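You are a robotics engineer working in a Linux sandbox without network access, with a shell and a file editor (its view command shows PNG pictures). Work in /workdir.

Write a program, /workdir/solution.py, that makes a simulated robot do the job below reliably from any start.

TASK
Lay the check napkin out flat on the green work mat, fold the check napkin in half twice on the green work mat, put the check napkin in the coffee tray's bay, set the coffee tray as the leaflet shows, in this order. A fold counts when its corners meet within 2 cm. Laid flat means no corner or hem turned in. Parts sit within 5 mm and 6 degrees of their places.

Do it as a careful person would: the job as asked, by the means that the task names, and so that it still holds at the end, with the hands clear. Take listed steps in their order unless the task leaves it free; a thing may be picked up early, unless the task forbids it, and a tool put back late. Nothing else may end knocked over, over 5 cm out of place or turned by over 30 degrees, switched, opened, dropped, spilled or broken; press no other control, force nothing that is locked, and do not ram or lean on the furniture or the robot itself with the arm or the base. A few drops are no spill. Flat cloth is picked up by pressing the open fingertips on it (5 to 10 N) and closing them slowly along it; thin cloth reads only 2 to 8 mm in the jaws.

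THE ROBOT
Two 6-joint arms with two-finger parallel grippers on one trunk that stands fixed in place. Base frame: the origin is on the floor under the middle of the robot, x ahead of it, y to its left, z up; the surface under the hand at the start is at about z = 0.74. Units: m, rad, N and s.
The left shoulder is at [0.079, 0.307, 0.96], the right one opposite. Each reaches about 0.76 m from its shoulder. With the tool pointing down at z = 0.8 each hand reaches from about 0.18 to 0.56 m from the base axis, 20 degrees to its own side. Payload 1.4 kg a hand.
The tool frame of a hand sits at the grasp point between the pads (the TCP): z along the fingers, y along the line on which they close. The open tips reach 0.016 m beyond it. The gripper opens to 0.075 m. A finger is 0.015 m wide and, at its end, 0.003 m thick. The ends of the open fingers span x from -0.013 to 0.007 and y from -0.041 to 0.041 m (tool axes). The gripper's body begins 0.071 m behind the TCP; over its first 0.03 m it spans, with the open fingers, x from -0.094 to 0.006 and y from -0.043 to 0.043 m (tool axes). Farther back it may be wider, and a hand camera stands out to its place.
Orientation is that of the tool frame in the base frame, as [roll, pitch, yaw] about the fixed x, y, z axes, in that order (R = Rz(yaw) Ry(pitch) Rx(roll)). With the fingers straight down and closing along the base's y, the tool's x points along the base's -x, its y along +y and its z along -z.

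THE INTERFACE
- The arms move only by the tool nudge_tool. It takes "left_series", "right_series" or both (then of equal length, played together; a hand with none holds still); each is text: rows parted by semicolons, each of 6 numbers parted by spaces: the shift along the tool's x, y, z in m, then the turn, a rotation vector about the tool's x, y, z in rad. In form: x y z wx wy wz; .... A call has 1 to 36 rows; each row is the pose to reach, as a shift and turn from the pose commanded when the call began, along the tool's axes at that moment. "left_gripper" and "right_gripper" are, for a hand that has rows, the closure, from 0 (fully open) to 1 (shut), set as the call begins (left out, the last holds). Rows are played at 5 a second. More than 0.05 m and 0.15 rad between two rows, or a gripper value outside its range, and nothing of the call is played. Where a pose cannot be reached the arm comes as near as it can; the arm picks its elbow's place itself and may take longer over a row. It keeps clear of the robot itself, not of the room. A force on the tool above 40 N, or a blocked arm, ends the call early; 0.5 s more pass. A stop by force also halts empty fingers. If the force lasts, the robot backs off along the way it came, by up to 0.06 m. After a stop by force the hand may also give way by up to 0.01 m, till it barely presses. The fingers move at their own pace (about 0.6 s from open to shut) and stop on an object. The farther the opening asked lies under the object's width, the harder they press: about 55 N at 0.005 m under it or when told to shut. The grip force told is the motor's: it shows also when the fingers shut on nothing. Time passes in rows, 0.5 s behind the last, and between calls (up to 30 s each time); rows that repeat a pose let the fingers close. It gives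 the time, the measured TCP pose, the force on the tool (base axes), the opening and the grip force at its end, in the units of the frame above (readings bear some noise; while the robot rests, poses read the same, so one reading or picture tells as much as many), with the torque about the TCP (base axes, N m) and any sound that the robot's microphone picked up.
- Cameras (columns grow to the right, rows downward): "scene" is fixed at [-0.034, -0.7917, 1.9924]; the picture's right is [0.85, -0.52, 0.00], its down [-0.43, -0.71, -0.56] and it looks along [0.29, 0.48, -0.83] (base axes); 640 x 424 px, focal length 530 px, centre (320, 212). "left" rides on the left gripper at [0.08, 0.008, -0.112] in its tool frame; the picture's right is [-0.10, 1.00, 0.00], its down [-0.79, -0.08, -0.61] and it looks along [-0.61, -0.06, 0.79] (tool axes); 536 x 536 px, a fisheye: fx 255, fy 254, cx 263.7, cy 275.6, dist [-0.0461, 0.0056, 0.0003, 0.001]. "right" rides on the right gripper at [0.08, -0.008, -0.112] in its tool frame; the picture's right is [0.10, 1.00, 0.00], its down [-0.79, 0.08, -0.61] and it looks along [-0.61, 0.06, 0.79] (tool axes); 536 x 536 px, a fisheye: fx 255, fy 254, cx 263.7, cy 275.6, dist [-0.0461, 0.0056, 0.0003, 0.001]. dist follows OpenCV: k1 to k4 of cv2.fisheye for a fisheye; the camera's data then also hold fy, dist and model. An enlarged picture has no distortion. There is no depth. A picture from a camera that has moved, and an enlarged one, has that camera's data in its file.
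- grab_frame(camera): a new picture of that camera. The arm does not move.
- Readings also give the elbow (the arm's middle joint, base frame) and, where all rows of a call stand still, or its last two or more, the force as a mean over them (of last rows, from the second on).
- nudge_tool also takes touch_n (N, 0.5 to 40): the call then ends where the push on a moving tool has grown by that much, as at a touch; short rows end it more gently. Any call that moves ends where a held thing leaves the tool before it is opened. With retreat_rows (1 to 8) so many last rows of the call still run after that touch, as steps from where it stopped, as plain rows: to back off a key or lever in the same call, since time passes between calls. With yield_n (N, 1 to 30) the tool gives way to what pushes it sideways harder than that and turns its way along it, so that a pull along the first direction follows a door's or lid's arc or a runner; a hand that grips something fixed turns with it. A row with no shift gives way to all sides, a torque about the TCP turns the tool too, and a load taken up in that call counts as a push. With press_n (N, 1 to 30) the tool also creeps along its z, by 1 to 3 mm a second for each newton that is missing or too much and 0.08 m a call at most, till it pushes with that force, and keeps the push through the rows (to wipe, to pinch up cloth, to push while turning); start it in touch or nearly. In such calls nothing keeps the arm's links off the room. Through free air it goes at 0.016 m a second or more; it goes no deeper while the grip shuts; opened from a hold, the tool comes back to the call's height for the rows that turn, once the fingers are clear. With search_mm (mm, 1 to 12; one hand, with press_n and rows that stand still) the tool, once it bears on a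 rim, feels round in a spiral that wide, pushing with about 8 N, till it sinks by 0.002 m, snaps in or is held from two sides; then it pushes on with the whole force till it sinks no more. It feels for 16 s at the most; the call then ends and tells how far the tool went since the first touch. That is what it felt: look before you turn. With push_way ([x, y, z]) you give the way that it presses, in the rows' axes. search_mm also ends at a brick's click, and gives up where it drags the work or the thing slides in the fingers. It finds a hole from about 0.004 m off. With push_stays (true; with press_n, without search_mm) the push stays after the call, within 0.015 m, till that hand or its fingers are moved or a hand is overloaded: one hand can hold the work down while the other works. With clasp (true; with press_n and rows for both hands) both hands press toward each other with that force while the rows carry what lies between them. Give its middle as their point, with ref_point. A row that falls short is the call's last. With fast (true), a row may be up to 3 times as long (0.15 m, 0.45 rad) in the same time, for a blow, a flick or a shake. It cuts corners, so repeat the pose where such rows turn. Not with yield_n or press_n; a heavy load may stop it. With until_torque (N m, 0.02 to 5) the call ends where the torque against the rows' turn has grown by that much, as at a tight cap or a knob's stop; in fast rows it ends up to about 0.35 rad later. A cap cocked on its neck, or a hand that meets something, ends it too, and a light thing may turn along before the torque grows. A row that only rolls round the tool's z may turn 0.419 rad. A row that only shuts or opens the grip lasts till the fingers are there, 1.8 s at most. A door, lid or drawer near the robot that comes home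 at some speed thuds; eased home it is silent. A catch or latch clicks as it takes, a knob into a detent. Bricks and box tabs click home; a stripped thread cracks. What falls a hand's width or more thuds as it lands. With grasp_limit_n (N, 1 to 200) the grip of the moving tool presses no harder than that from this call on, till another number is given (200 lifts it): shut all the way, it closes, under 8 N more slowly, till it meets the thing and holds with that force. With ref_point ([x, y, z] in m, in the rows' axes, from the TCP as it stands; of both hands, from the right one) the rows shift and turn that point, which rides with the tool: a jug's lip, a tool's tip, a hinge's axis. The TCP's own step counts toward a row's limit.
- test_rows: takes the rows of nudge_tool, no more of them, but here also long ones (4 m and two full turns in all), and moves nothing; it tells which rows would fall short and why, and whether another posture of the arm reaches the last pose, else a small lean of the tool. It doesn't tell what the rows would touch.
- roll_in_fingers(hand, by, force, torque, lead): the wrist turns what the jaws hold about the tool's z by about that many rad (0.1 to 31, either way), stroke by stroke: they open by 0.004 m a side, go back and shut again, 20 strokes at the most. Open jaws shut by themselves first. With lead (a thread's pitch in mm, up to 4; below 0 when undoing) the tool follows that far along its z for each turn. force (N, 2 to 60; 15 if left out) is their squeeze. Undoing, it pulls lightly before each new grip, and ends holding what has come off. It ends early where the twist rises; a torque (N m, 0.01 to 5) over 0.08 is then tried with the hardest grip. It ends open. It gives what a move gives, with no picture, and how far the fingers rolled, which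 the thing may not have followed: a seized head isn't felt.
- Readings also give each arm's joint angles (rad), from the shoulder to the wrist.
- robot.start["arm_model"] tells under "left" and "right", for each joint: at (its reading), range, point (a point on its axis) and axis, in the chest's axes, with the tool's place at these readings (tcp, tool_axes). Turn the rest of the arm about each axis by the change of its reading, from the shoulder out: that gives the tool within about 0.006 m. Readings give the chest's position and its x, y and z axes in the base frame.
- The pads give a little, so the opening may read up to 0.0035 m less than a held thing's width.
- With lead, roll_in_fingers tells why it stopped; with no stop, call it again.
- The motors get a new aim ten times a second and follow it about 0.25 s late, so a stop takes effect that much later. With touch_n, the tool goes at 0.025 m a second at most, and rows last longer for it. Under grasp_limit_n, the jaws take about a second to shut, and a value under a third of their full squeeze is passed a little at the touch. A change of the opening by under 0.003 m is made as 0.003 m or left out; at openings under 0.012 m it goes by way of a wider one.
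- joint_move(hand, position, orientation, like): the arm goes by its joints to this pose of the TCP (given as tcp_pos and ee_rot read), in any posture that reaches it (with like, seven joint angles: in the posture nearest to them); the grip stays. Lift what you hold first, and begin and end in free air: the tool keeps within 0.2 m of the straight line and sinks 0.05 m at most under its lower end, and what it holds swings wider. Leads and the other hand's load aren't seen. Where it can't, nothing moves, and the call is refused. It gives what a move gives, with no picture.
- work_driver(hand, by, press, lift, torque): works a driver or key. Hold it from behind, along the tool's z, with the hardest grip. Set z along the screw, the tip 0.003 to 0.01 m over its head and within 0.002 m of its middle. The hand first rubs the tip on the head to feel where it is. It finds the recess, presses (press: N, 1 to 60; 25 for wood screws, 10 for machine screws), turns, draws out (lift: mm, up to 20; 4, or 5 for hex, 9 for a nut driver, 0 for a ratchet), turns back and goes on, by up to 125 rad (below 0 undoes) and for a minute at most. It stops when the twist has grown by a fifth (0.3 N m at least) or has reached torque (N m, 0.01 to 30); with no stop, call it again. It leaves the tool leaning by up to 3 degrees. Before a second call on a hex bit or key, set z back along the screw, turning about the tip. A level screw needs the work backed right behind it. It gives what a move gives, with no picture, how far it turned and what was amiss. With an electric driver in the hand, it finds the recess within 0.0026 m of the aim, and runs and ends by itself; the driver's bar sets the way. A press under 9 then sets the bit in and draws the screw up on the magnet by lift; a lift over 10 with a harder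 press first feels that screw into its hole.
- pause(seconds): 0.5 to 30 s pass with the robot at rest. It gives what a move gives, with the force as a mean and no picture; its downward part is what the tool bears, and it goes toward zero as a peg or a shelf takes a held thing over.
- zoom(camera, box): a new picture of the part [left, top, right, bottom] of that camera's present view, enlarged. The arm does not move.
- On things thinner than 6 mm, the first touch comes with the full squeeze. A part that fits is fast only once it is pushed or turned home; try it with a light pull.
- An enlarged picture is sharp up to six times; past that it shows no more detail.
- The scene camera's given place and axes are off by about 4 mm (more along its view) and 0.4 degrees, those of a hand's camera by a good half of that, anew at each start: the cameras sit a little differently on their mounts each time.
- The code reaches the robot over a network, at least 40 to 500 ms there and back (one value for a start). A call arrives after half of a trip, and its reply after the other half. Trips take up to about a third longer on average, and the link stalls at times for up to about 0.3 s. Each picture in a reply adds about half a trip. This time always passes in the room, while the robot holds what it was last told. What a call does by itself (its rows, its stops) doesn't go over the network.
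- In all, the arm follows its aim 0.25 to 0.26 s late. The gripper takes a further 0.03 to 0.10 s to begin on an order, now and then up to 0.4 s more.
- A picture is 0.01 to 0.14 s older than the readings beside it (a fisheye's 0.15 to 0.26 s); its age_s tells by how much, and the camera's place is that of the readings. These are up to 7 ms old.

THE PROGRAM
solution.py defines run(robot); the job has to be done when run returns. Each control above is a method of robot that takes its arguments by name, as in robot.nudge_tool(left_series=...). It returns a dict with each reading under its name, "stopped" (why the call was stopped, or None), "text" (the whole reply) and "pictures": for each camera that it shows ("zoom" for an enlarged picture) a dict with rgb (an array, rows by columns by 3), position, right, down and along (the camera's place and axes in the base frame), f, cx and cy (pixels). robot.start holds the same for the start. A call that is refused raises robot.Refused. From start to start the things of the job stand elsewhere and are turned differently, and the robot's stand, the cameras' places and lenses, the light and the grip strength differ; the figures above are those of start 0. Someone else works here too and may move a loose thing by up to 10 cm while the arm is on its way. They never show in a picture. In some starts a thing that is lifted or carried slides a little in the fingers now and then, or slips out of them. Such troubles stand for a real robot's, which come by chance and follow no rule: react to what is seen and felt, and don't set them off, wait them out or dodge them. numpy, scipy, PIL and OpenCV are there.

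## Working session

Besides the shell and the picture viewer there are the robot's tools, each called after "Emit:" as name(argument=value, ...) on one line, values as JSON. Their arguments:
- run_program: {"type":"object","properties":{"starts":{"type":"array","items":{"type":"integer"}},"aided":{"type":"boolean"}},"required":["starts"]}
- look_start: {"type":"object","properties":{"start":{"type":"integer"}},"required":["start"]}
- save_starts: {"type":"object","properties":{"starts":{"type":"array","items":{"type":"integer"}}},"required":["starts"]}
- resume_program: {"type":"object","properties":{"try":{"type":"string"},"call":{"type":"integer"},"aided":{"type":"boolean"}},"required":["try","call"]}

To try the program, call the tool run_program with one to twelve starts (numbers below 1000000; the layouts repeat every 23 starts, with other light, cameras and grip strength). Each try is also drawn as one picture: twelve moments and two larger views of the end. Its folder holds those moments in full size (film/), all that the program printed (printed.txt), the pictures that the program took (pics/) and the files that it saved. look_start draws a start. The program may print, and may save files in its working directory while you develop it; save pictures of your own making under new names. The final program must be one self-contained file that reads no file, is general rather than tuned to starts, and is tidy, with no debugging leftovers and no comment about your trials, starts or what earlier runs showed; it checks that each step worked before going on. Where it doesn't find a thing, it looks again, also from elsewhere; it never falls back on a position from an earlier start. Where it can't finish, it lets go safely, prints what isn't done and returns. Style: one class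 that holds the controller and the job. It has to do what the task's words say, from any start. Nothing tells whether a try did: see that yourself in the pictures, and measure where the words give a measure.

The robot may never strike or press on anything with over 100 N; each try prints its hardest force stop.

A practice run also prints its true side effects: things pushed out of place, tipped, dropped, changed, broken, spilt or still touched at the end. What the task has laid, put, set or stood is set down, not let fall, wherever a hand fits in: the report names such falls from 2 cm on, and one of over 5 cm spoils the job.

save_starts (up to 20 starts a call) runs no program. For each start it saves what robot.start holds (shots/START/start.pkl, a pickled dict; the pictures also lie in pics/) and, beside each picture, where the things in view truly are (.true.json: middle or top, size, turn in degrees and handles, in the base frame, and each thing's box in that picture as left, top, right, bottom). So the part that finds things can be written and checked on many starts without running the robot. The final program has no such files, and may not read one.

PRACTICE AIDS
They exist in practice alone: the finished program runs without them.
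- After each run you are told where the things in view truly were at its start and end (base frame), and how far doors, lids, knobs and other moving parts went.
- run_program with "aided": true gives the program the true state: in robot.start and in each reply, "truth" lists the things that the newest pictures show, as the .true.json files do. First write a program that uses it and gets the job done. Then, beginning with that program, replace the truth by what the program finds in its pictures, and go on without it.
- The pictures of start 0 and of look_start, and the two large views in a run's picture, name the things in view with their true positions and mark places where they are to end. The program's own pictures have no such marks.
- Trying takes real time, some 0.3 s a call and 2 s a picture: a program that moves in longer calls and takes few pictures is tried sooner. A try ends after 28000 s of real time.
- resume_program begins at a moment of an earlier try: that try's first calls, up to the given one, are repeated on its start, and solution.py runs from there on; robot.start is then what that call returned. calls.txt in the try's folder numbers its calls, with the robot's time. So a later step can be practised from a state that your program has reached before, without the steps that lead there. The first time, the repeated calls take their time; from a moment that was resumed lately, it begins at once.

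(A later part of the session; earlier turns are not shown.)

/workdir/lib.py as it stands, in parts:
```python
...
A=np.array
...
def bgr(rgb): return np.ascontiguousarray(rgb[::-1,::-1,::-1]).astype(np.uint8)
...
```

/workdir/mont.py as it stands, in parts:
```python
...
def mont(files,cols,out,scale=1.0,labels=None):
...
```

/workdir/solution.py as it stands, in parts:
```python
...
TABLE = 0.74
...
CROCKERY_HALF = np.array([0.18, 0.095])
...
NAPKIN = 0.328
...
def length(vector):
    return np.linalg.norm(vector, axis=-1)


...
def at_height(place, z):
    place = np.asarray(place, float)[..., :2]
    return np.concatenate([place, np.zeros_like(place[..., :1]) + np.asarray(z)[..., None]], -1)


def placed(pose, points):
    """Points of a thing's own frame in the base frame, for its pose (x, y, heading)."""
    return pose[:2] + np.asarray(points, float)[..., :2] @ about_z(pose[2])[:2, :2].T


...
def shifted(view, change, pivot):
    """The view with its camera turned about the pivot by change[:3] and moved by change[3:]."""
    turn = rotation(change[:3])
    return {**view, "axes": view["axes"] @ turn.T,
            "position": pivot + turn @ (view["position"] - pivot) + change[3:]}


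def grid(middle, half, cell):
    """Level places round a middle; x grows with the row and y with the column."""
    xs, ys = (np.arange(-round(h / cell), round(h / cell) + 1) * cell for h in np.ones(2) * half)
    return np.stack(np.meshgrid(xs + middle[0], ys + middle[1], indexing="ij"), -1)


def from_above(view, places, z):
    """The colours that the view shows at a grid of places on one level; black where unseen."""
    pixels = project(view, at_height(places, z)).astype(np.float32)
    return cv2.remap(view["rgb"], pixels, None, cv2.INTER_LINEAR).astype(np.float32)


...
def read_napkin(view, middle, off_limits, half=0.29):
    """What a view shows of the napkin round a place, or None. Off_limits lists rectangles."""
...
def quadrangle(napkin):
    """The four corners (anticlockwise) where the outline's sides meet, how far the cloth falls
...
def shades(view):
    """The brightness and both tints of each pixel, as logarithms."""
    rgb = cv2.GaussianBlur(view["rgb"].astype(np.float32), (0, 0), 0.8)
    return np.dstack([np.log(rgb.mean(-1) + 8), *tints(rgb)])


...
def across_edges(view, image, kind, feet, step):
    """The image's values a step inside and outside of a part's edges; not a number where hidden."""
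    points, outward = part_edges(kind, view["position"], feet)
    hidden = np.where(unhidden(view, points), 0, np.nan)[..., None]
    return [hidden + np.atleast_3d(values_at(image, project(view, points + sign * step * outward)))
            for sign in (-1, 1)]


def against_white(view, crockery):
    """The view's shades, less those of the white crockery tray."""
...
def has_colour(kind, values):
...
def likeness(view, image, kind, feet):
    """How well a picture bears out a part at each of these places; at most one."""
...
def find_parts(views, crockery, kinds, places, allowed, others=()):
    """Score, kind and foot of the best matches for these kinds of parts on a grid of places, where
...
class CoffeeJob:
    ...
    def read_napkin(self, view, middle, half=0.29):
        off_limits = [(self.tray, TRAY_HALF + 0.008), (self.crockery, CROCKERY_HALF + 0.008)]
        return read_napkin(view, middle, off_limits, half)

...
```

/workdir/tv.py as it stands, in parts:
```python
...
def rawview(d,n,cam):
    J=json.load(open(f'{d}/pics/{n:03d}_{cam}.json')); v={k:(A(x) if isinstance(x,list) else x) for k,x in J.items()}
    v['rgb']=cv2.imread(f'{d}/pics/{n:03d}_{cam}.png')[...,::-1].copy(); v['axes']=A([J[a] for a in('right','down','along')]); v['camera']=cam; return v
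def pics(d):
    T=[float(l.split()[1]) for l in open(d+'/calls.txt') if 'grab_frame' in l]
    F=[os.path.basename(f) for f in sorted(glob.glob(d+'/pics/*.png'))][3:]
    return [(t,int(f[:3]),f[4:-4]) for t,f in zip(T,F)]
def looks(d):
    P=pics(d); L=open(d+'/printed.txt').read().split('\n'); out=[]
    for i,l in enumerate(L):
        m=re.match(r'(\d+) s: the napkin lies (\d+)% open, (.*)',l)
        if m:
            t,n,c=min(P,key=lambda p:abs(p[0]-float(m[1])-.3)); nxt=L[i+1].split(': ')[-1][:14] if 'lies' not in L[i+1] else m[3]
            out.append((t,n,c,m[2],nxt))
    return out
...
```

```bash
cd /workdir; cat src/e_parts.py; cat rv.py; python3 rv.py 119_start113:630-950
```

```text
# ---------------------------------------------------------------- finding the crockery

def height_of(kind):
    return max(PARTS[kind]["profile"][-1][0], KNOB)


def radius_of(kind):
    return PARTS[kind]["profile"][1][1]


def shades(view):
    """The brightness and both tints of each pixel, as logarithms."""
    rgb = cv2.GaussianBlur(view["rgb"].astype(np.float32), (0, 0), 0.8)
    return np.dstack([np.log(rgb.mean(-1) + 8), *tints(rgb)])


def values_at(image, pixels):
    """As sample, for rows of pixels; not a number outside the picture."""
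    return cv2.remap(image, pixels.astype(np.float32), None, cv2.INTER_LINEAR, borderValue=(np.nan,) * 4)


def covered(view, parts, margin=0.002):
    """Which pixels parts, given as (kind, foot), may cover."""
    mask = np.zeros(view["rgb"].shape[:2], np.uint8)
    for kind, foot in parts:
        ring = at_height((radius_of(kind) + margin) * way(np.arange(0, 360, 15)), 0.0)
        tops = ring + PARTS[kind]["profile"][-1][0] * UP, 0.35 * ring + height_of(kind) * UP
        pixels = project(view, foot + np.vstack([ring, *tops]))
        pixels = pixels[(np.abs(pixels) < 2000).all(1)]
        if len(pixels) > 2:
            cv2.fillConvexPoly(mask, cv2.convexHull(np.rint(pixels).astype(np.int32)), 1)
    return mask > 0


def part_edges(kind, eye, feet):
    """For rows of places, points on a part's outline as seen from the eye, and the way outward at
    each. The last ones lie on the rim of its mouth."""
    part = PARTS[kind]
    (low, foot), (high, body), (top, lip) = (part["profile"][i] for i in (0, 1, -1))
    side = np.degrees(np.arccos(np.minimum(body / length(eye[:2] - feet[:, :2]), 1)))[:, None]
    arc, rise = np.linspace(-1, 1, 15), np.linspace(0.1, 0.9, 2 + int(high / 0.01))
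    pieces = [(side * arc, foot, low), (180 + (180 - side) * arc, lip, top)]
    pieces += [(sign * side + 0 * rise, foot + rise * (body - foot), low + rise * (high - low)) for sign in (-1, 1)]
    if part["mouth"]:
        pieces.append((0 * side + np.arange(MOUTH_POINTS) * 360 / MOUTH_POINTS, part["mouth"], top))
    angle, radius, height = (np.hstack([np.broadcast_to(piece[i], piece[0].shape) for piece in pieces])
                             for i in range(3))
    outward = at_height(way(angle + heading_of(eye - feet)[:, None]), 0.0)
    return feet[:, None] + radius[..., None] * outward + height[..., None] * UP, outward


def across_edges(view, image, kind, feet, step):
    """The image's values a step inside and outside of a part's edges; not a number where hidden."""
    points, outward = part_edges(kind, view["position"], feet)
    hidden = np.where(unhidden(view, points), 0, np.nan)[..., None]
    return [hidden + np.atleast_3d(values_at(image, project(view, points + sign * step * outward)))
            for sign in (-1, 1)]


def against_white(view, crockery):
    """The view's shades, less those of the white crockery tray."""
    image = shades(view)
    floor = at_height(placed(crockery, grid((0, 0), CROCKERY_HALF - 0.015, 0.005)), CROCKERY_FLOOR)
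    values = values_at(image, project(view, floor))[unhidden(view, floor)]
    values = values[values[:, 0] >= np.nanmedian(values[:, 0])] if len(values) > 50 else image.reshape(-1, 3)
    return image - np.nanmedian(values, 0)


def ramp(values, *knots):
    """Rises from zero to one between the first two knots, and falls again between two more."""
    return np.interp(values, knots, [0, 1, 1, 0][:len(knots)])


def has_colour(kind, values):
    light, red, blue = np.moveaxis(values, -1, 0)
    if kind == "beaker":
        return ramp(blue - red, 0.1, 0.3) * ramp(blue, 0.03, 0.15)
    if kind == "tumbler":
        return ramp(light, -0.95, -0.75) * ramp(red, -0.33, -0.24, 0.02, 0.06) * ramp(blue, -0.25, -0.15, 0.1, 0.18)
    if kind == "pourer":
        return ramp(light, -1.5, -1.2) * ramp(-np.hypot(red, blue), -0.2, -0.1)
    return ramp(-blue, 0.15, 0.35) * ramp(red, -0.12, -0.04, 0.45, 0.6)


def likeness(view, image, kind, feet):
    """How well a picture bears out a part at each of these places; at most one."""
    inner, outer = across_edges(view, image, kind, feet, 0.0022 if kind == "pourer" else 0.0035)
    rim = inner.shape[1] - MOUTH_POINTS * bool(PARTS[kind]["mouth"])
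    light, red, _ = np.moveaxis(inner - outer, -1, 0)
    colour = has_colour(kind, inner)
    if kind == "pourer":        # white on white, it is told by its dark mouth
        mouth = np.tanh(-light / 0.2) * ramp(outer[..., 0], -0.5, -0.2) * has_colour(kind, outer)
        mouth = np.nan_to_num(mouth, nan=0.3)[:, rim:].reshape(len(feet), 4, -1).mean(2)
        body = np.nan_to_num(colour * ramp(inner[..., 0], -0.7, -0.4), nan=0.8)[:, :rim].mean(1)
        return body * np.sort(mouth)[:, :2].mean(1)
    if kind == "tumbler":       # glass makes white greener and the mat lighter
        on_white = (outer[..., 0] > -0.55) & (outer[..., 1] > -0.1)
        marks = colour * np.where(on_white, np.tanh(-(red + 0.15 * light) / 0.03),
                                  np.tanh(light / 0.12) * (inner[..., 1] < -0.04))
    else:
        marks = colour - has_colour(kind, outer)
    return np.nan_to_num(marks[:, :rim], nan=0.3).mean(1)


def find_parts(views, crockery, kinds, places, allowed, others=()):
    """Score, kind and foot of the best matches for these kinds of parts on a grid of places, where
    that is allowed. Two of the views must agree; others are known to stand there."""
    images = [against_white(view, crockery) for view in views]
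    on_tray = within(crockery, CROCKERY_HALF, places)
    feet = at_height(places, np.where(on_tray, CROCKERY_FLOOR, TABLE))
    found, known = [], list(others)
    for kind in filter(kinds.count, PARTS):
        masked = [np.where(covered(view, known)[..., None], np.nan, image) for view, image in zip(views, images)]
        walls = [project(view, feet + 0.5 * PARTS[kind]["profile"][1][0] * UP
                         + 0.7 * radius_of(kind) * unit((view["position"] - feet) * [1, 1, 0])) for view in views]
        trials = allowed & np.any([has_colour(kind, values_at(*pair)) > 0.3 for pair in zip(masked, walls)], 0)
        scores = np.zeros((len(views), *trials.shape), np.float32)
        if trials.any():
            scores[:, trials] = [likeness(view, image, kind, feet[trials]) for view, image in zip(views, masked)]
        nearby = np.sort([cv2.dilate(each, np.ones((3, 3))) for each in scores], 0)
        score = (0.1 * scores.mean(0) + 0.9 * nearby[-2:].mean(0)) * np.where(on_tray, 1, 0.8)
        for _ in range(kinds.count(kind)):
            for other, foot in known:
                score[length(places - foot[:2]) < radius_of(kind) + radius_of(other) - 0.003] = 0
            known.append((kind, feet.reshape(-1, 3)[score.argmax()]))
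            found.append((score.max(), *known[-1]))
    return found


def refine_part(view, kind, foot, masked):
    """The place near a foot at which a part's outline lies on the strongest edges, outside a mask."""
    image = np.where(masked[..., None], np.nan, shades(view))
    for cell, half, step in ((0.001, 0.007, 0.001), (0.0004, 0.0016, 0.0007)):
        feet = at_height(grid(foot, half, cell).reshape(-1, 2), foot[2])
        inner, outer = across_edges(view, image, kind, feet, step)
        contrast = np.sqrt(length((inner - outer) * [1, 2, 2]))
        foot = feet[np.nan_to_num(contrast, nan=np.nanmean(contrast)).sum(1).argmax()]
    return foot


def hole_edges(view, tray):
    """Which pixels lie on the edges of the cork's holes."""
    mask = np.zeros(view["rgb"].shape[:2], np.uint8)
    for (*middle, radius), z in product(HOLES.values(), (BAY_FLOOR, CORK_TOP)):
        pixels = project(view, at_height(placed(tray, middle + radius * way(np.arange(0, 360, 10))), z))
        if np.abs(pixels).max() < 2000:
            cv2.polylines(mask, [np.rint(pixels).astype(np.int32)], True, 1, 2)
    return mask > 0


def seat_of(tray, kind, hole):
    """Where a part's foot belongs."""
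    return at_height(placed(tray, HOLES[hole]), BAY_FLOOR + LID_SEAT * (kind == "lid"))


def not_at(place, parts):
    return [(kind, foot) for kind, foot in parts if length(foot[:2] - place[:2]) > 0.01]


def gripping(kind, foot, heading, lean):
    """The pose in which the pads lie on both sides of a part's axis."""
    axes, grip = pointing(heading, lean), PARTS[kind]["grip"]
    return foot + grip * UP + axes @ [0.003, 0, min(0.014, height_of(kind) - grip + 0.002)], axes


def hand_balls(opening):
    """As BULK, but with the fingers' plates in detail."""
    plates = [[x, side * (opening / 2 + 0.003), -back, 0.004] for side in (-1, 1)
              for back in (0.003, 0.015, 0.03, 0.045, 0.06)
              for x in np.linspace(0.003, -0.009 - 0.93 * back, 2 + int(back / 0.012))]
    return np.vstack([BULK[1:], plates, [[x, 0, -0.13, 0.033] for x in (0.02, 0.05, 0.08)]])


def room_among(parts, points, radii):
    """For rows of balls, how far they stay from parts."""
    gaps = [np.ones(points.shape[:-1])]
    for kind, foot in parts:
        beyond = [length(points[..., :2] - foot[:2]) - radius_of(kind), points[..., 2] - foot[2] - height_of(kind)]
        gaps.append(np.hypot(*np.maximum(beyond, 0)))
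    return (np.min(gaps, 0) - radii).min(-1)
import sys
from tv import *
ims=[];names=[]
for a in sys.argv[1:]:
    a,_,r=a.partition(':'); lo,hi=map(float,r.split('-')); d='runs/'+a
    for t,n,c in pics(d):
        if lo<=t<=hi:
            im=cv2.imread(f'{d}/pics/{n:03d}_{c}.png'); ims.append(cv2.resize(im[40:440,68:468],(310,310),interpolation=cv2.INTER_AREA)); names.append('%s %d %s'%(a[-3:],t,c))
mont(ims,5,'v/a.png',1,names)
```

View /workdir/v/a.png

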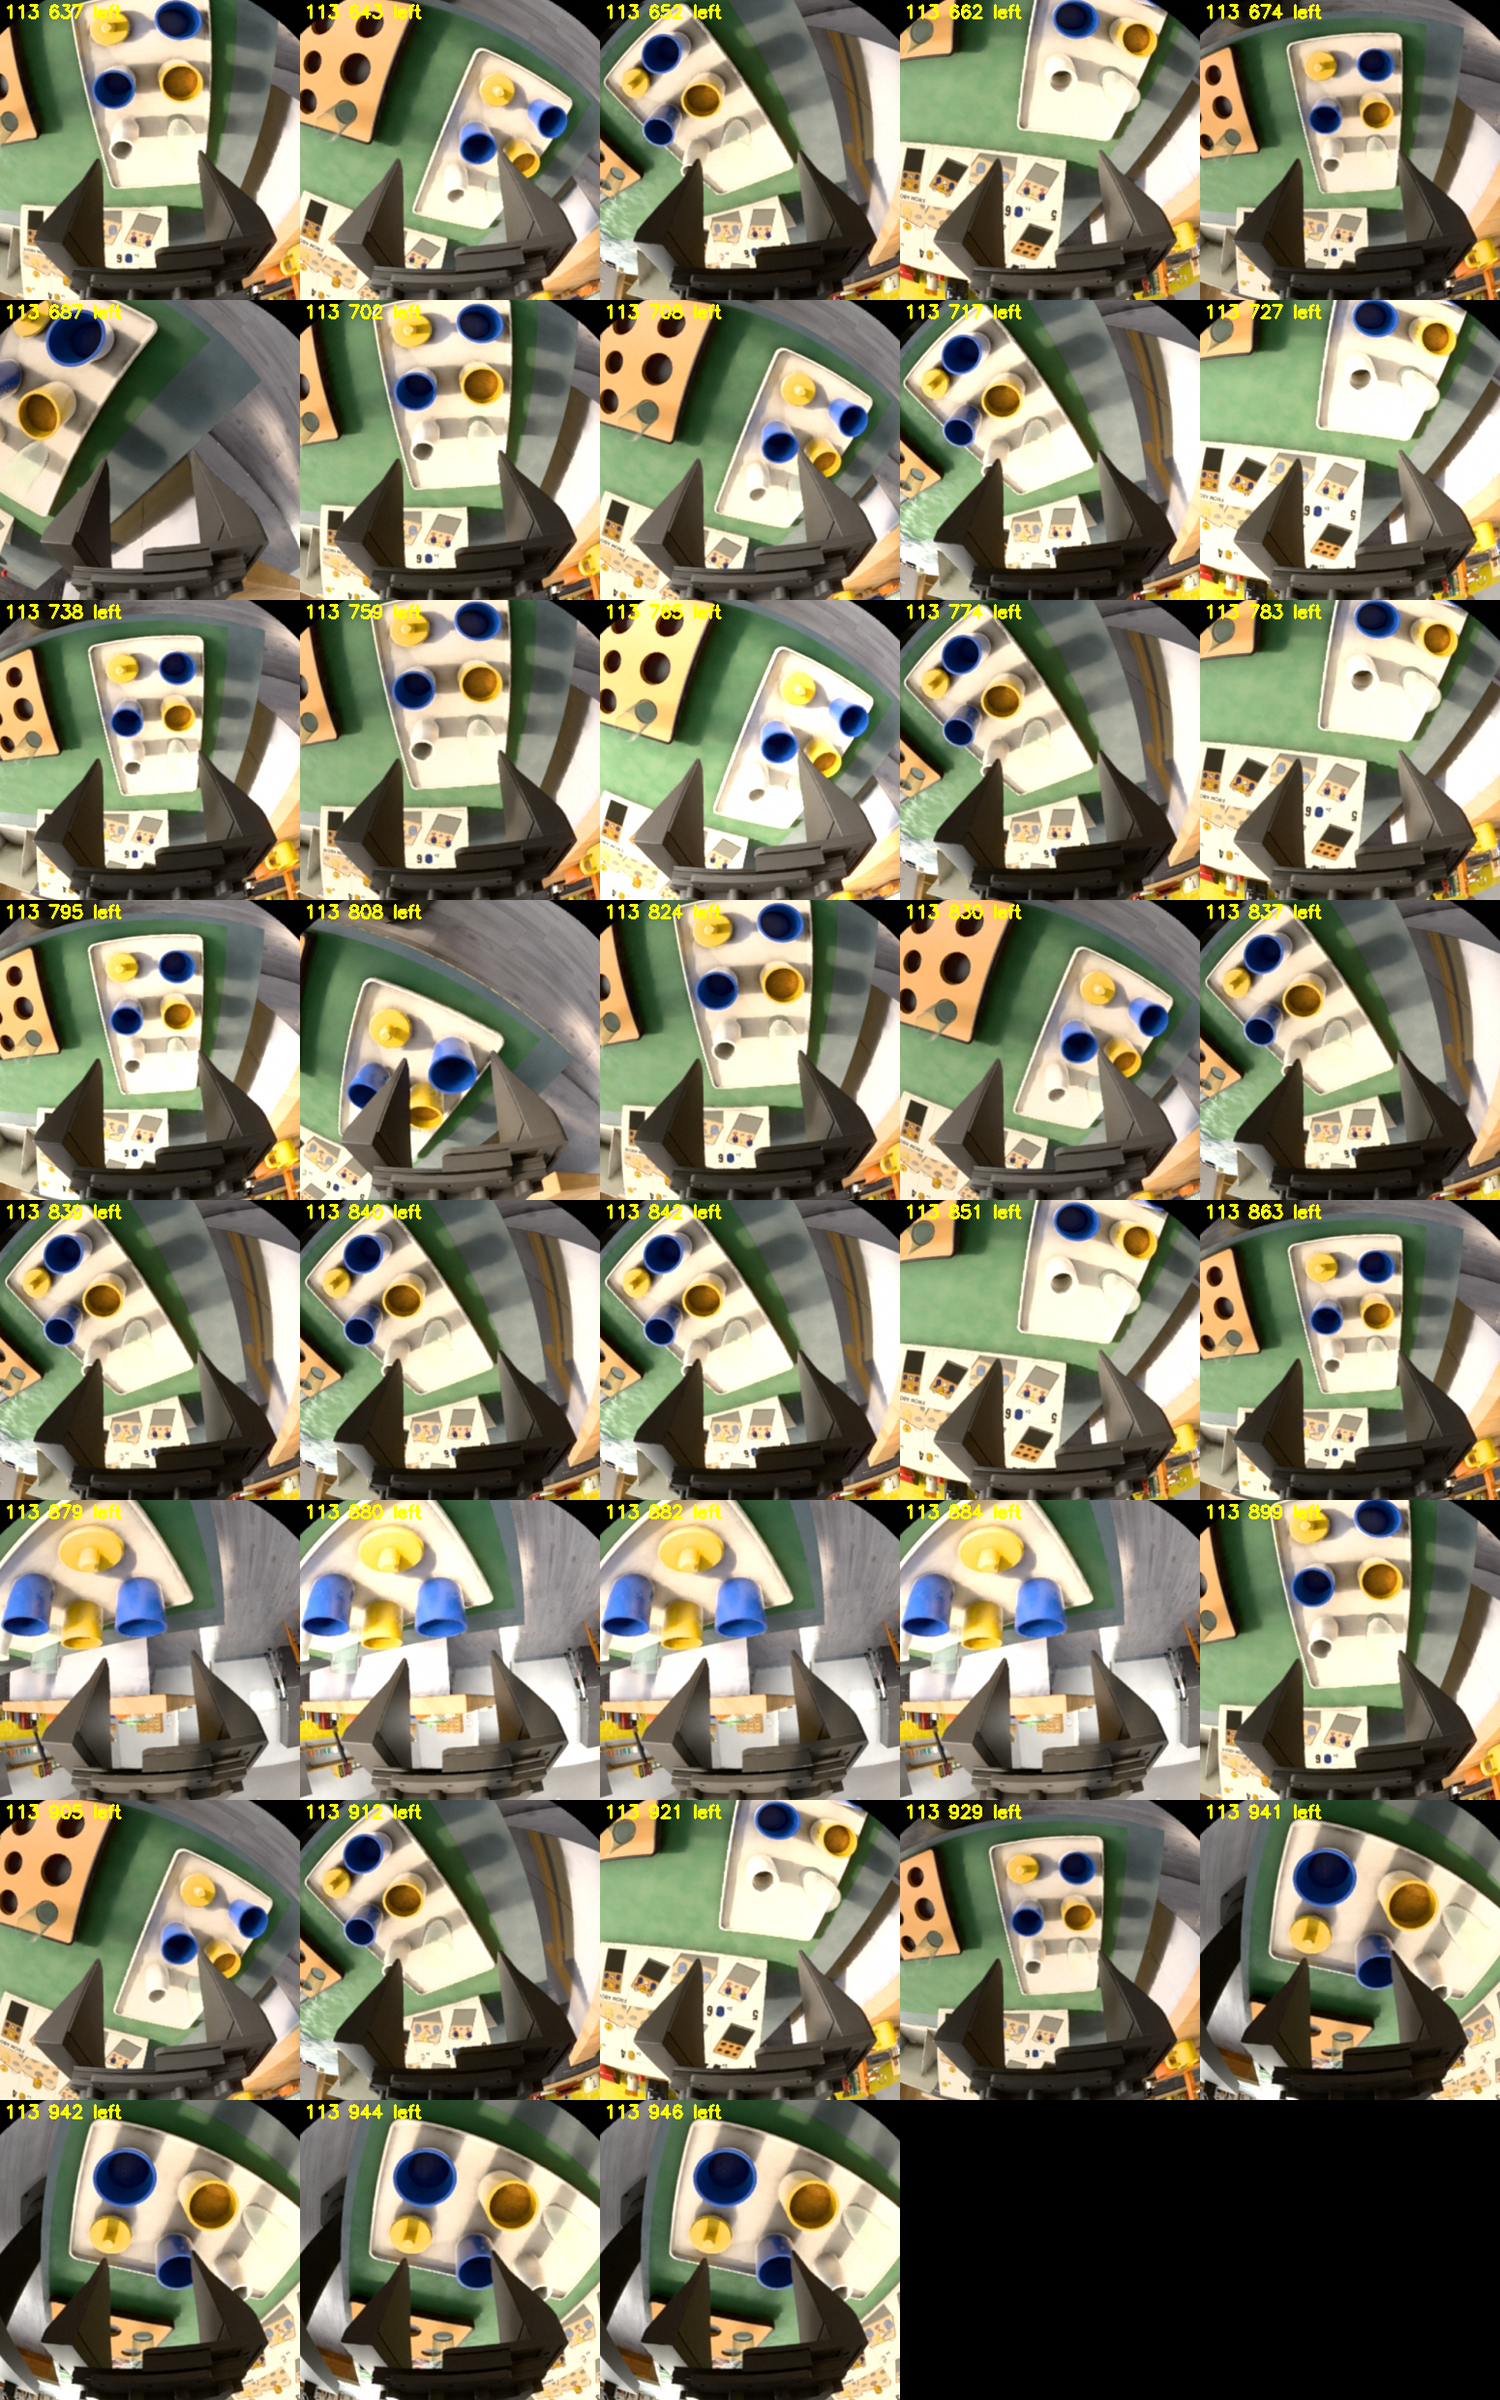

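```bash
cd /workdir; cat > t202.py <<'EOF'
from tv import *
exec(open('solution.py').read())
ims=[];names=[]
for a in ('114','119','118','113'):
    d='runs/119_start'+a
    for t,n,c,area,nxt in looks(d):
        if int(area)>=100 and nxt!='flat':
            v=rawview(d,n,c); nap=read_napkin(v,A([.46,-.02]),[],0.29)
            corners,short,stray=quadrangle(nap); sides=length(corners-np.roll(corners,1,0))
            print(a,t,area,nxt,(short*1000).round(),round(stray*1000),((sides-NAPKIN-.004)*1000).round(),round(nap['area'],3))
            ims.append(bgr(from_above(v,grid(nap['middle'],.2,.0013),TABLE))); names.append('%s %d %s%% %s'%(a,t,area,nxt))
for a,ts in (('113',(368,463,502)),('118',(430,512,549)),('114',(369,412))):
    d='runs/119_start'+a; P=pics(d)
    for T in ts:
        t,n,c=min(P,key=lambda p:abs(p[0]-T)); v=rawview(d,n,c)
        mid=v['position'][:2]+v['along'][:2]*(TABLE-v['position'][2])/v['along'][2]
        nap=read_napkin(v,mid,[],0.29); h=.2 if nap['area']>.4 else .14
        ims.append(bgr(from_above(v,grid(nap['middle'],h,h/154),TABLE))); names.append('%s %d'%(a,t))
mont(ims,5,'v/a.png',1,names)
EOF
python3 t202.py; sed -n 140,233p src/m_parts.py
```

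```text
114 789.2 101 sides [ 6.  1.  2. 27.] 17 [15.  7. 27. 18.] 1.132
114 907.3 102 sides [ 4.  3.  3. 28.] 19 [18. 10. 29. 16.] 1.141
114 1024.7 103 turn [ 5.  3.  2. 27.] 20 [20. 11. 28. 21.] 1.154
114 1305.7 101 sides [ 5.  5.  4. 28.] 19 [14.  5. 30. 22.] 1.136
114 1416.6 102 tips [ 4.  4.  5. 28.] 21 [15.  7. 29. 24.] 1.142
114 1657.2 101 turn [34.  5.  4.  7.] 26 [14.  8. 27. 25.] 1.138
119 393.7 101 turn [5. 4. 3. 6.] 12 [ -4.   3. -14.   1.] 1.007
119 414.6 100 sides [10.  2.  5.  7.] 10 [-14.   2. -11.   7.] 1.005
119 505.9 101 sides [4. 1. 2. 5.] 10 [-12.  -6.  -6.   3.] 1.003
118 269.1 104 turn [36.  4.  1.  5.] 27 [16.  9. 29. 29.] 1.154
113 167.4 101 turn [8. 3. 3. 3.] 11 [ 1. 14. 21. 12.] 1.111
                              self.room_for_hand(tips, turned, self.width(hand), others))
            if room.min() > max(0.009, min(0.013, room[0], room[-1]) - 0.001):
                break
        self.pr("CARRY", kind, round(z - TABLE, 3), room.min().round(3))
        poses = list(zip(tips + SAG * UP, turned))
        self.move({hand: poses[0]}, pace=0.015)
        self.move({hand: poses[3::3]}, pace=0.03, hold=1)
        if not self.holds(kind):
            raise Trouble(f"the {kind} has slipped")

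    def sight_seat(self, kind, hole, offset, resting_at=None):
        """Where the left hand's camera sees the seat of the part in the jaws, and the way from the
        fingertips to the part's foot; that is measured anew if the foot rests at a known height."""
        view = self.look("left")
        tip, axes = view["hand"]
        parts = self.set_parts() + [(kind, tip + axes @ offset)]
        leeway = np.array([0.012, 0.012, 0.03, 0.008, 0.008, 0.004])
        change, _, share, miss = fit_cork(view, self.tray, tip, leeway, parts)
        if share < 0.4 or miss > 0.5:
            raise Trouble("the coffee tray has moved")
        seat, turn = seat_of(self.tray, kind, hole), rotation(change[:3])
        seen = tip + (seat - change[3:] - tip) @ turn
        self.pr("SEAT", kind, "share %.2f miss %.2f" % (share, miss), (1000 * (seen - seat)).round(1), np.degrees(change[:3]).round(1))
        self.note("held", kind, tip + axes @ offset - seen)
        if resting_at:
            fitted = shifted(view, change, tip)
            foot = at_height(tip + change[3:] + turn @ axes @ offset, resting_at)
            if kind != "lid":       # on its pot, it shows too little outline
                foot = refine_part(fitted, kind, foot, hole_edges(fitted, self.tray))
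            self.pr("REST", (1000 * (foot - seat)).round(1), (1000 * ((foot - tip - change[3:]) @ turn @ axes - offset)).round(1))
            offset = (foot - tip - change[3:]) @ turn @ axes
        return seen, offset

    def seat_part(self, kind, hole, offset, others):
        """Lower the part in the jaws into its seat. If it stays too high, it has missed the hole
        or slid in the fingers: rest it on the hole's rim, measure it there and try again."""
        hand, depth = "left", PLUG if kind == "lid" else CORK_TOP - BAY_FLOOR
        axes = self.goal[hand][1]
        seat, offset = self.sight_seat(kind, hole, offset)
        for tries_left in (2, 1, 0):
            self.approach(seat + (depth + 0.007) * UP, axes, offset, within=0.0013)
            height = self.sink(seat[2], depth, axes, offset)
            self.note("down", kind, self.carried(offset) - seat)
            if height < 0.003:
                return
            tip = seat - axes @ offset
            over = tip + (height + depth + 0.008) * UP
            self.move({hand: (over, axes)}, pace=0.01)
            if tries_left:
                sides = np.outer((-0.009, 0.009), axes[:, 1])
                room = self.room_for_hand(tip + sides, np.array([axes] * 2), self.width(hand), others)
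                aside = sides[room.argmax()]
                self.approach(seat + aside + (height + depth + 0.005) * UP, axes, offset, within=0.002)
                rest = self.goal[hand][0] - (height + 0.01) * UP
                self.move({hand: (rest, axes)}, pace=0.005)
                seat, offset = self.sight_seat(kind, hole, offset, seat_of(self.tray, kind, hole)[2] + depth)
                self.move({hand: self.raised(hand, self.pose(hand)[0][2] + 0.015)})
        raise Trouble(f"the {kind} doesn't go into its place")

    def set_part(self):
        """Do the leaflet's next step. A part that can't be set is put back."""
        hand, (kind, hole) = "left", SETTING[self.done]
        self.slide_tray("beside", within=0.05 if self.done else 0.02)
        loose = self.survey_parts()
        foot = next((foot for found, foot in loose if found == kind), None)
        if foot is None:
            raise Trouble(f"the {kind} isn't found")
        others = [part for part in loose if part[1] is not foot] + self.set_parts()
        seat = seat_of(self.tray, kind, hole)
        lean, take, put = self.plan_grip(kind, foot, seat, others)
        offset = None
        try:
            offset = self.take_part(kind, foot, take, lean, others)
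            self.carry_part(kind, offset, seat, put, others)
            self.seat_part(kind, hole, offset, not_at(seat, others))
            self.done += 1
            self.tell(f"the {kind} is in its place, {hole}")
        except Exception:
            if offset is not None and self.holds(kind):
                self.carry_part(kind, offset, foot, take, others)
                axes = self.goal[hand][1]
                self.move({hand: (foot - 0.003 * UP - axes @ offset, axes)}, pace=0.01)
            raise
        finally:
            self.jaws({hand: PARTS[kind]["width"] + SET_GAP})
            self.move({hand: self.raised(hand)}, pace=0.025, hold=1)
        self.snap_set(kind)

    def set_the_tray(self):
        """Bring the coffee tray beside the crockery and go through the leaflet's steps."""
        self.persist(self.slide_tray, "square", within=0.03)
        while self.done < len(SETTING):
            self.persist(self.set_part, tries=5)
            self.save("p%d" % self.done)
Traceback (most recent call last):
  File "/workdir/t202.py", line 17, in <module>
    nap=read_napkin(v,mid,[],0.29); h=.2 if nap['area']>.4 else .14
                                            ~~~^^^^^^^^
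TypeError: 'NoneType' object is not subscriptable
```

View /workdir/v/a.png

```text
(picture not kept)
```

```bash
cd /workdir; python3 - <<'EOF'
s=open('t202.py').read()
s=s.replace("nap=read_napkin(v,mid,[],0.29); h=.2 if nap['area']>.4 else .14","mid=A([.43,-.05]) if T not in (502,549,412) else A([.41,-.46]); nap=read_napkin(v,mid,[],0.29) or {'area':.5,'middle':mid}; h=.2 if nap['area']>.4 else .14")
open('t202.py','w').write(s)
EOF
python3 t202.py >/dev/null &
cat > t203.py <<'EOF'
from tv import *
exec(open('solution.py').read())
d='runs/119_start113'; crock=A([.476,.466,3.]); P=pics(d)
known=[('beaker',A([.346,.502,.745])),('beaker',A([.435,.422,.745])),('pot',A([.431,.507,.745])),('lid',A([.351,.417,.745]))]
T=A([.516,.511,.745]); V=[]
def fit(v):
    from scipy.optimize import minimize
    im=shades(v); im=im-np.median(im.reshape(-1,3),0); im=against_white(v,crock)
    def sc(c): 
        w=shifted(v,np.r_[c[:3]@v['axes'],0,0,c[3]],v['position']); return -sum(likeness(w,im,k,f[None])[0] for k,f in known)
    best=min(([a,b,0,0] for a in np.arange(-.12,.121,.02) for b in np.arange(-.1,.101,.02)),key=lambda c:sc(A(c)))
    r=minimize(sc,best,method='Nelder-Mead',options={'initial_simplex':A(best)+np.r_[[np.zeros(4)],np.diag([.015,.015,.03,.005])],'maxfev':150})
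    return shifted(v,np.r_[r.x[:3]@v['axes'],0,0,r.x[3]],v['position']),r
rd=None
for t,n,c in P:
    if 635<t<676:
        v=rawview(d,n,c); v['opening']=.075
        ax=A([[-.10,1,0],[-.79,-.08,-.61],[-.61,-.06,.79]]); R=v['axes'].T@ax; v['hand']=(v['position']-R@A([.08,.008,-.128]),R); v['mount']=(A([.08,.008,-.128]),ax)
        w,r=fit(v); V.append(w); im=against_white(w,crock)
        f=at_height(grid(T,.008,.002).reshape(-1,2),.745); s=likeness(w,im,'tumbler',f); i,o=across_edges(w,im,'tumbler',f[s.argmax()][None],.0035)
        print(t,r.x.round(3),round(r.fun,2),'tumbler',s.max().round(2),(f[s.argmax()]-T).round(3),'in',np.nanmedian(i[0],0).round(3),'out',np.nanmedian(o[0],0).round(3),'colour',np.nanmean(has_colour('tumbler',i)).round(2),'nan',np.isnan(i[0,:,0]).mean().round(2))
pickle.dump(V,open('v113.pkl','wb'))
places=placed(crock,grid((-0.03,0),CROCKERY_HALF+[.04,.09],.003))
for k in (2,3,5): print(k,[(round(float(s),2),kk,f.round(3)) for s,kk,f in find_parts(V[:k],crock,['tumbler','pot','lid','beaker','beaker','pourer'],places,True)])
EOF
python3 t203.py; wait
```

```text
637.7 [-0.013 -0.075 -0.008  0.   ] -1.05 tumbler 0.17 [-0.002  0.008  0.   ] in [-0.033  0.001 -0.028] out [-0.052 -0.002 -0.028] colour 0.68 nan 0.06
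643.7 [ 0.014  0.026 -0.16  -0.007] -2.79 tumbler 0.3 [-0.008 -0.008  0.   ] in [nan nan nan] out [nan nan nan] colour nan nan 1.0
652.4 [-0.033  0.017 -0.192 -0.018] -2.83 tumbler 0.22 [-0.002  0.     0.   ] in [-0.117  0.024 -0.027] out [-0.025  0.029 -0.02 ] colour 0.66 nan 0.0
662.5 [-0.14  -0.1    0.005  0.004] -0.93 tumbler 0.06 [0.006 0.008 0.   ] in [-0.176  0.07  -0.042] out [-0.302  0.059 -0.116] colour 0.45 nan 0.0
674.1 [-0.007  0.021 -0.185 -0.014] -3.32 tumbler 0.49 [-0.002 -0.002  0.   ] in [-0.013 -0.003 -0.027] out [-0.012  0.012 -0.021] colour 0.98 nan 0.0
2 [(0.7, 'beaker', array([0.436, 0.422, 0.745])), (0.58, 'beaker', array([0.353, 0.517, 0.745])), (0.57, 'lid', array([0.349, 0.42 , 0.745])), (0.52, 'pot', array([0.438, 0.506, 0.745])), (0.4, 'pourer', array([0.521, 0.417, 0.745])), (0.34, 'tumbler', array([0.528, 0.499, 0.745]))]
3 [(0.79, 'beaker', array([0.348, 0.501, 0.745])), (0.71, 'beaker', array([0.436, 0.422, 0.745])), (0.9, 'lid', array([0.352, 0.417, 0.745])), (0.6, 'pot', array([0.438, 0.506, 0.745])), (0.41, 'pourer', array([0.52 , 0.42 , 0.745])), (0.42, 'tumbler', array([0.39 , 0.609, 0.74 ]))]
5 [(0.85, 'beaker', array([0.348, 0.501, 0.745])), (0.74, 'beaker', array([0.436, 0.422, 0.745])), (0.96, 'lid', array([0.352, 0.417, 0.745])), (0.64, 'pot', array([0.432, 0.506, 0.745])), (0.69, 'pourer', array([0.517, 0.426, 0.745])), (0.49, 'tumbler', array([0.299, 0.469, 0.745]))]
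/workdir/t203.py:21: RuntimeWarning: All-NaN slice encountered
  print(t,r.x.round(3),round(r.fun,2),'tumbler',s.max().round(2),(f[s.argmax()]-T).round(3),'in',np.nanmedian(i[0],0).round(3),'out',np.nanmedian(o[0],0).round(3),'colour',np.nanmean(has_colour('tumbler',i)).round(2),'nan',np.isnan(i[0,:,0]).mean().round(2))
/workdir/t203.py:21: RuntimeWarning: Mean of empty slice
  print(t,r.x.round(3),round(r.fun,2),'tumbler',s.max().round(2),(f[s.argmax()]-T).round(3),'in',np.nanmedian(i[0],0).round(3),'out',np.nanmedian(o[0],0).round(3),'colour',np.nanmean(has_colour('tumbler',i)).round(2),'nan',np.isnan(i[0,:,0]).mean().round(2))
```

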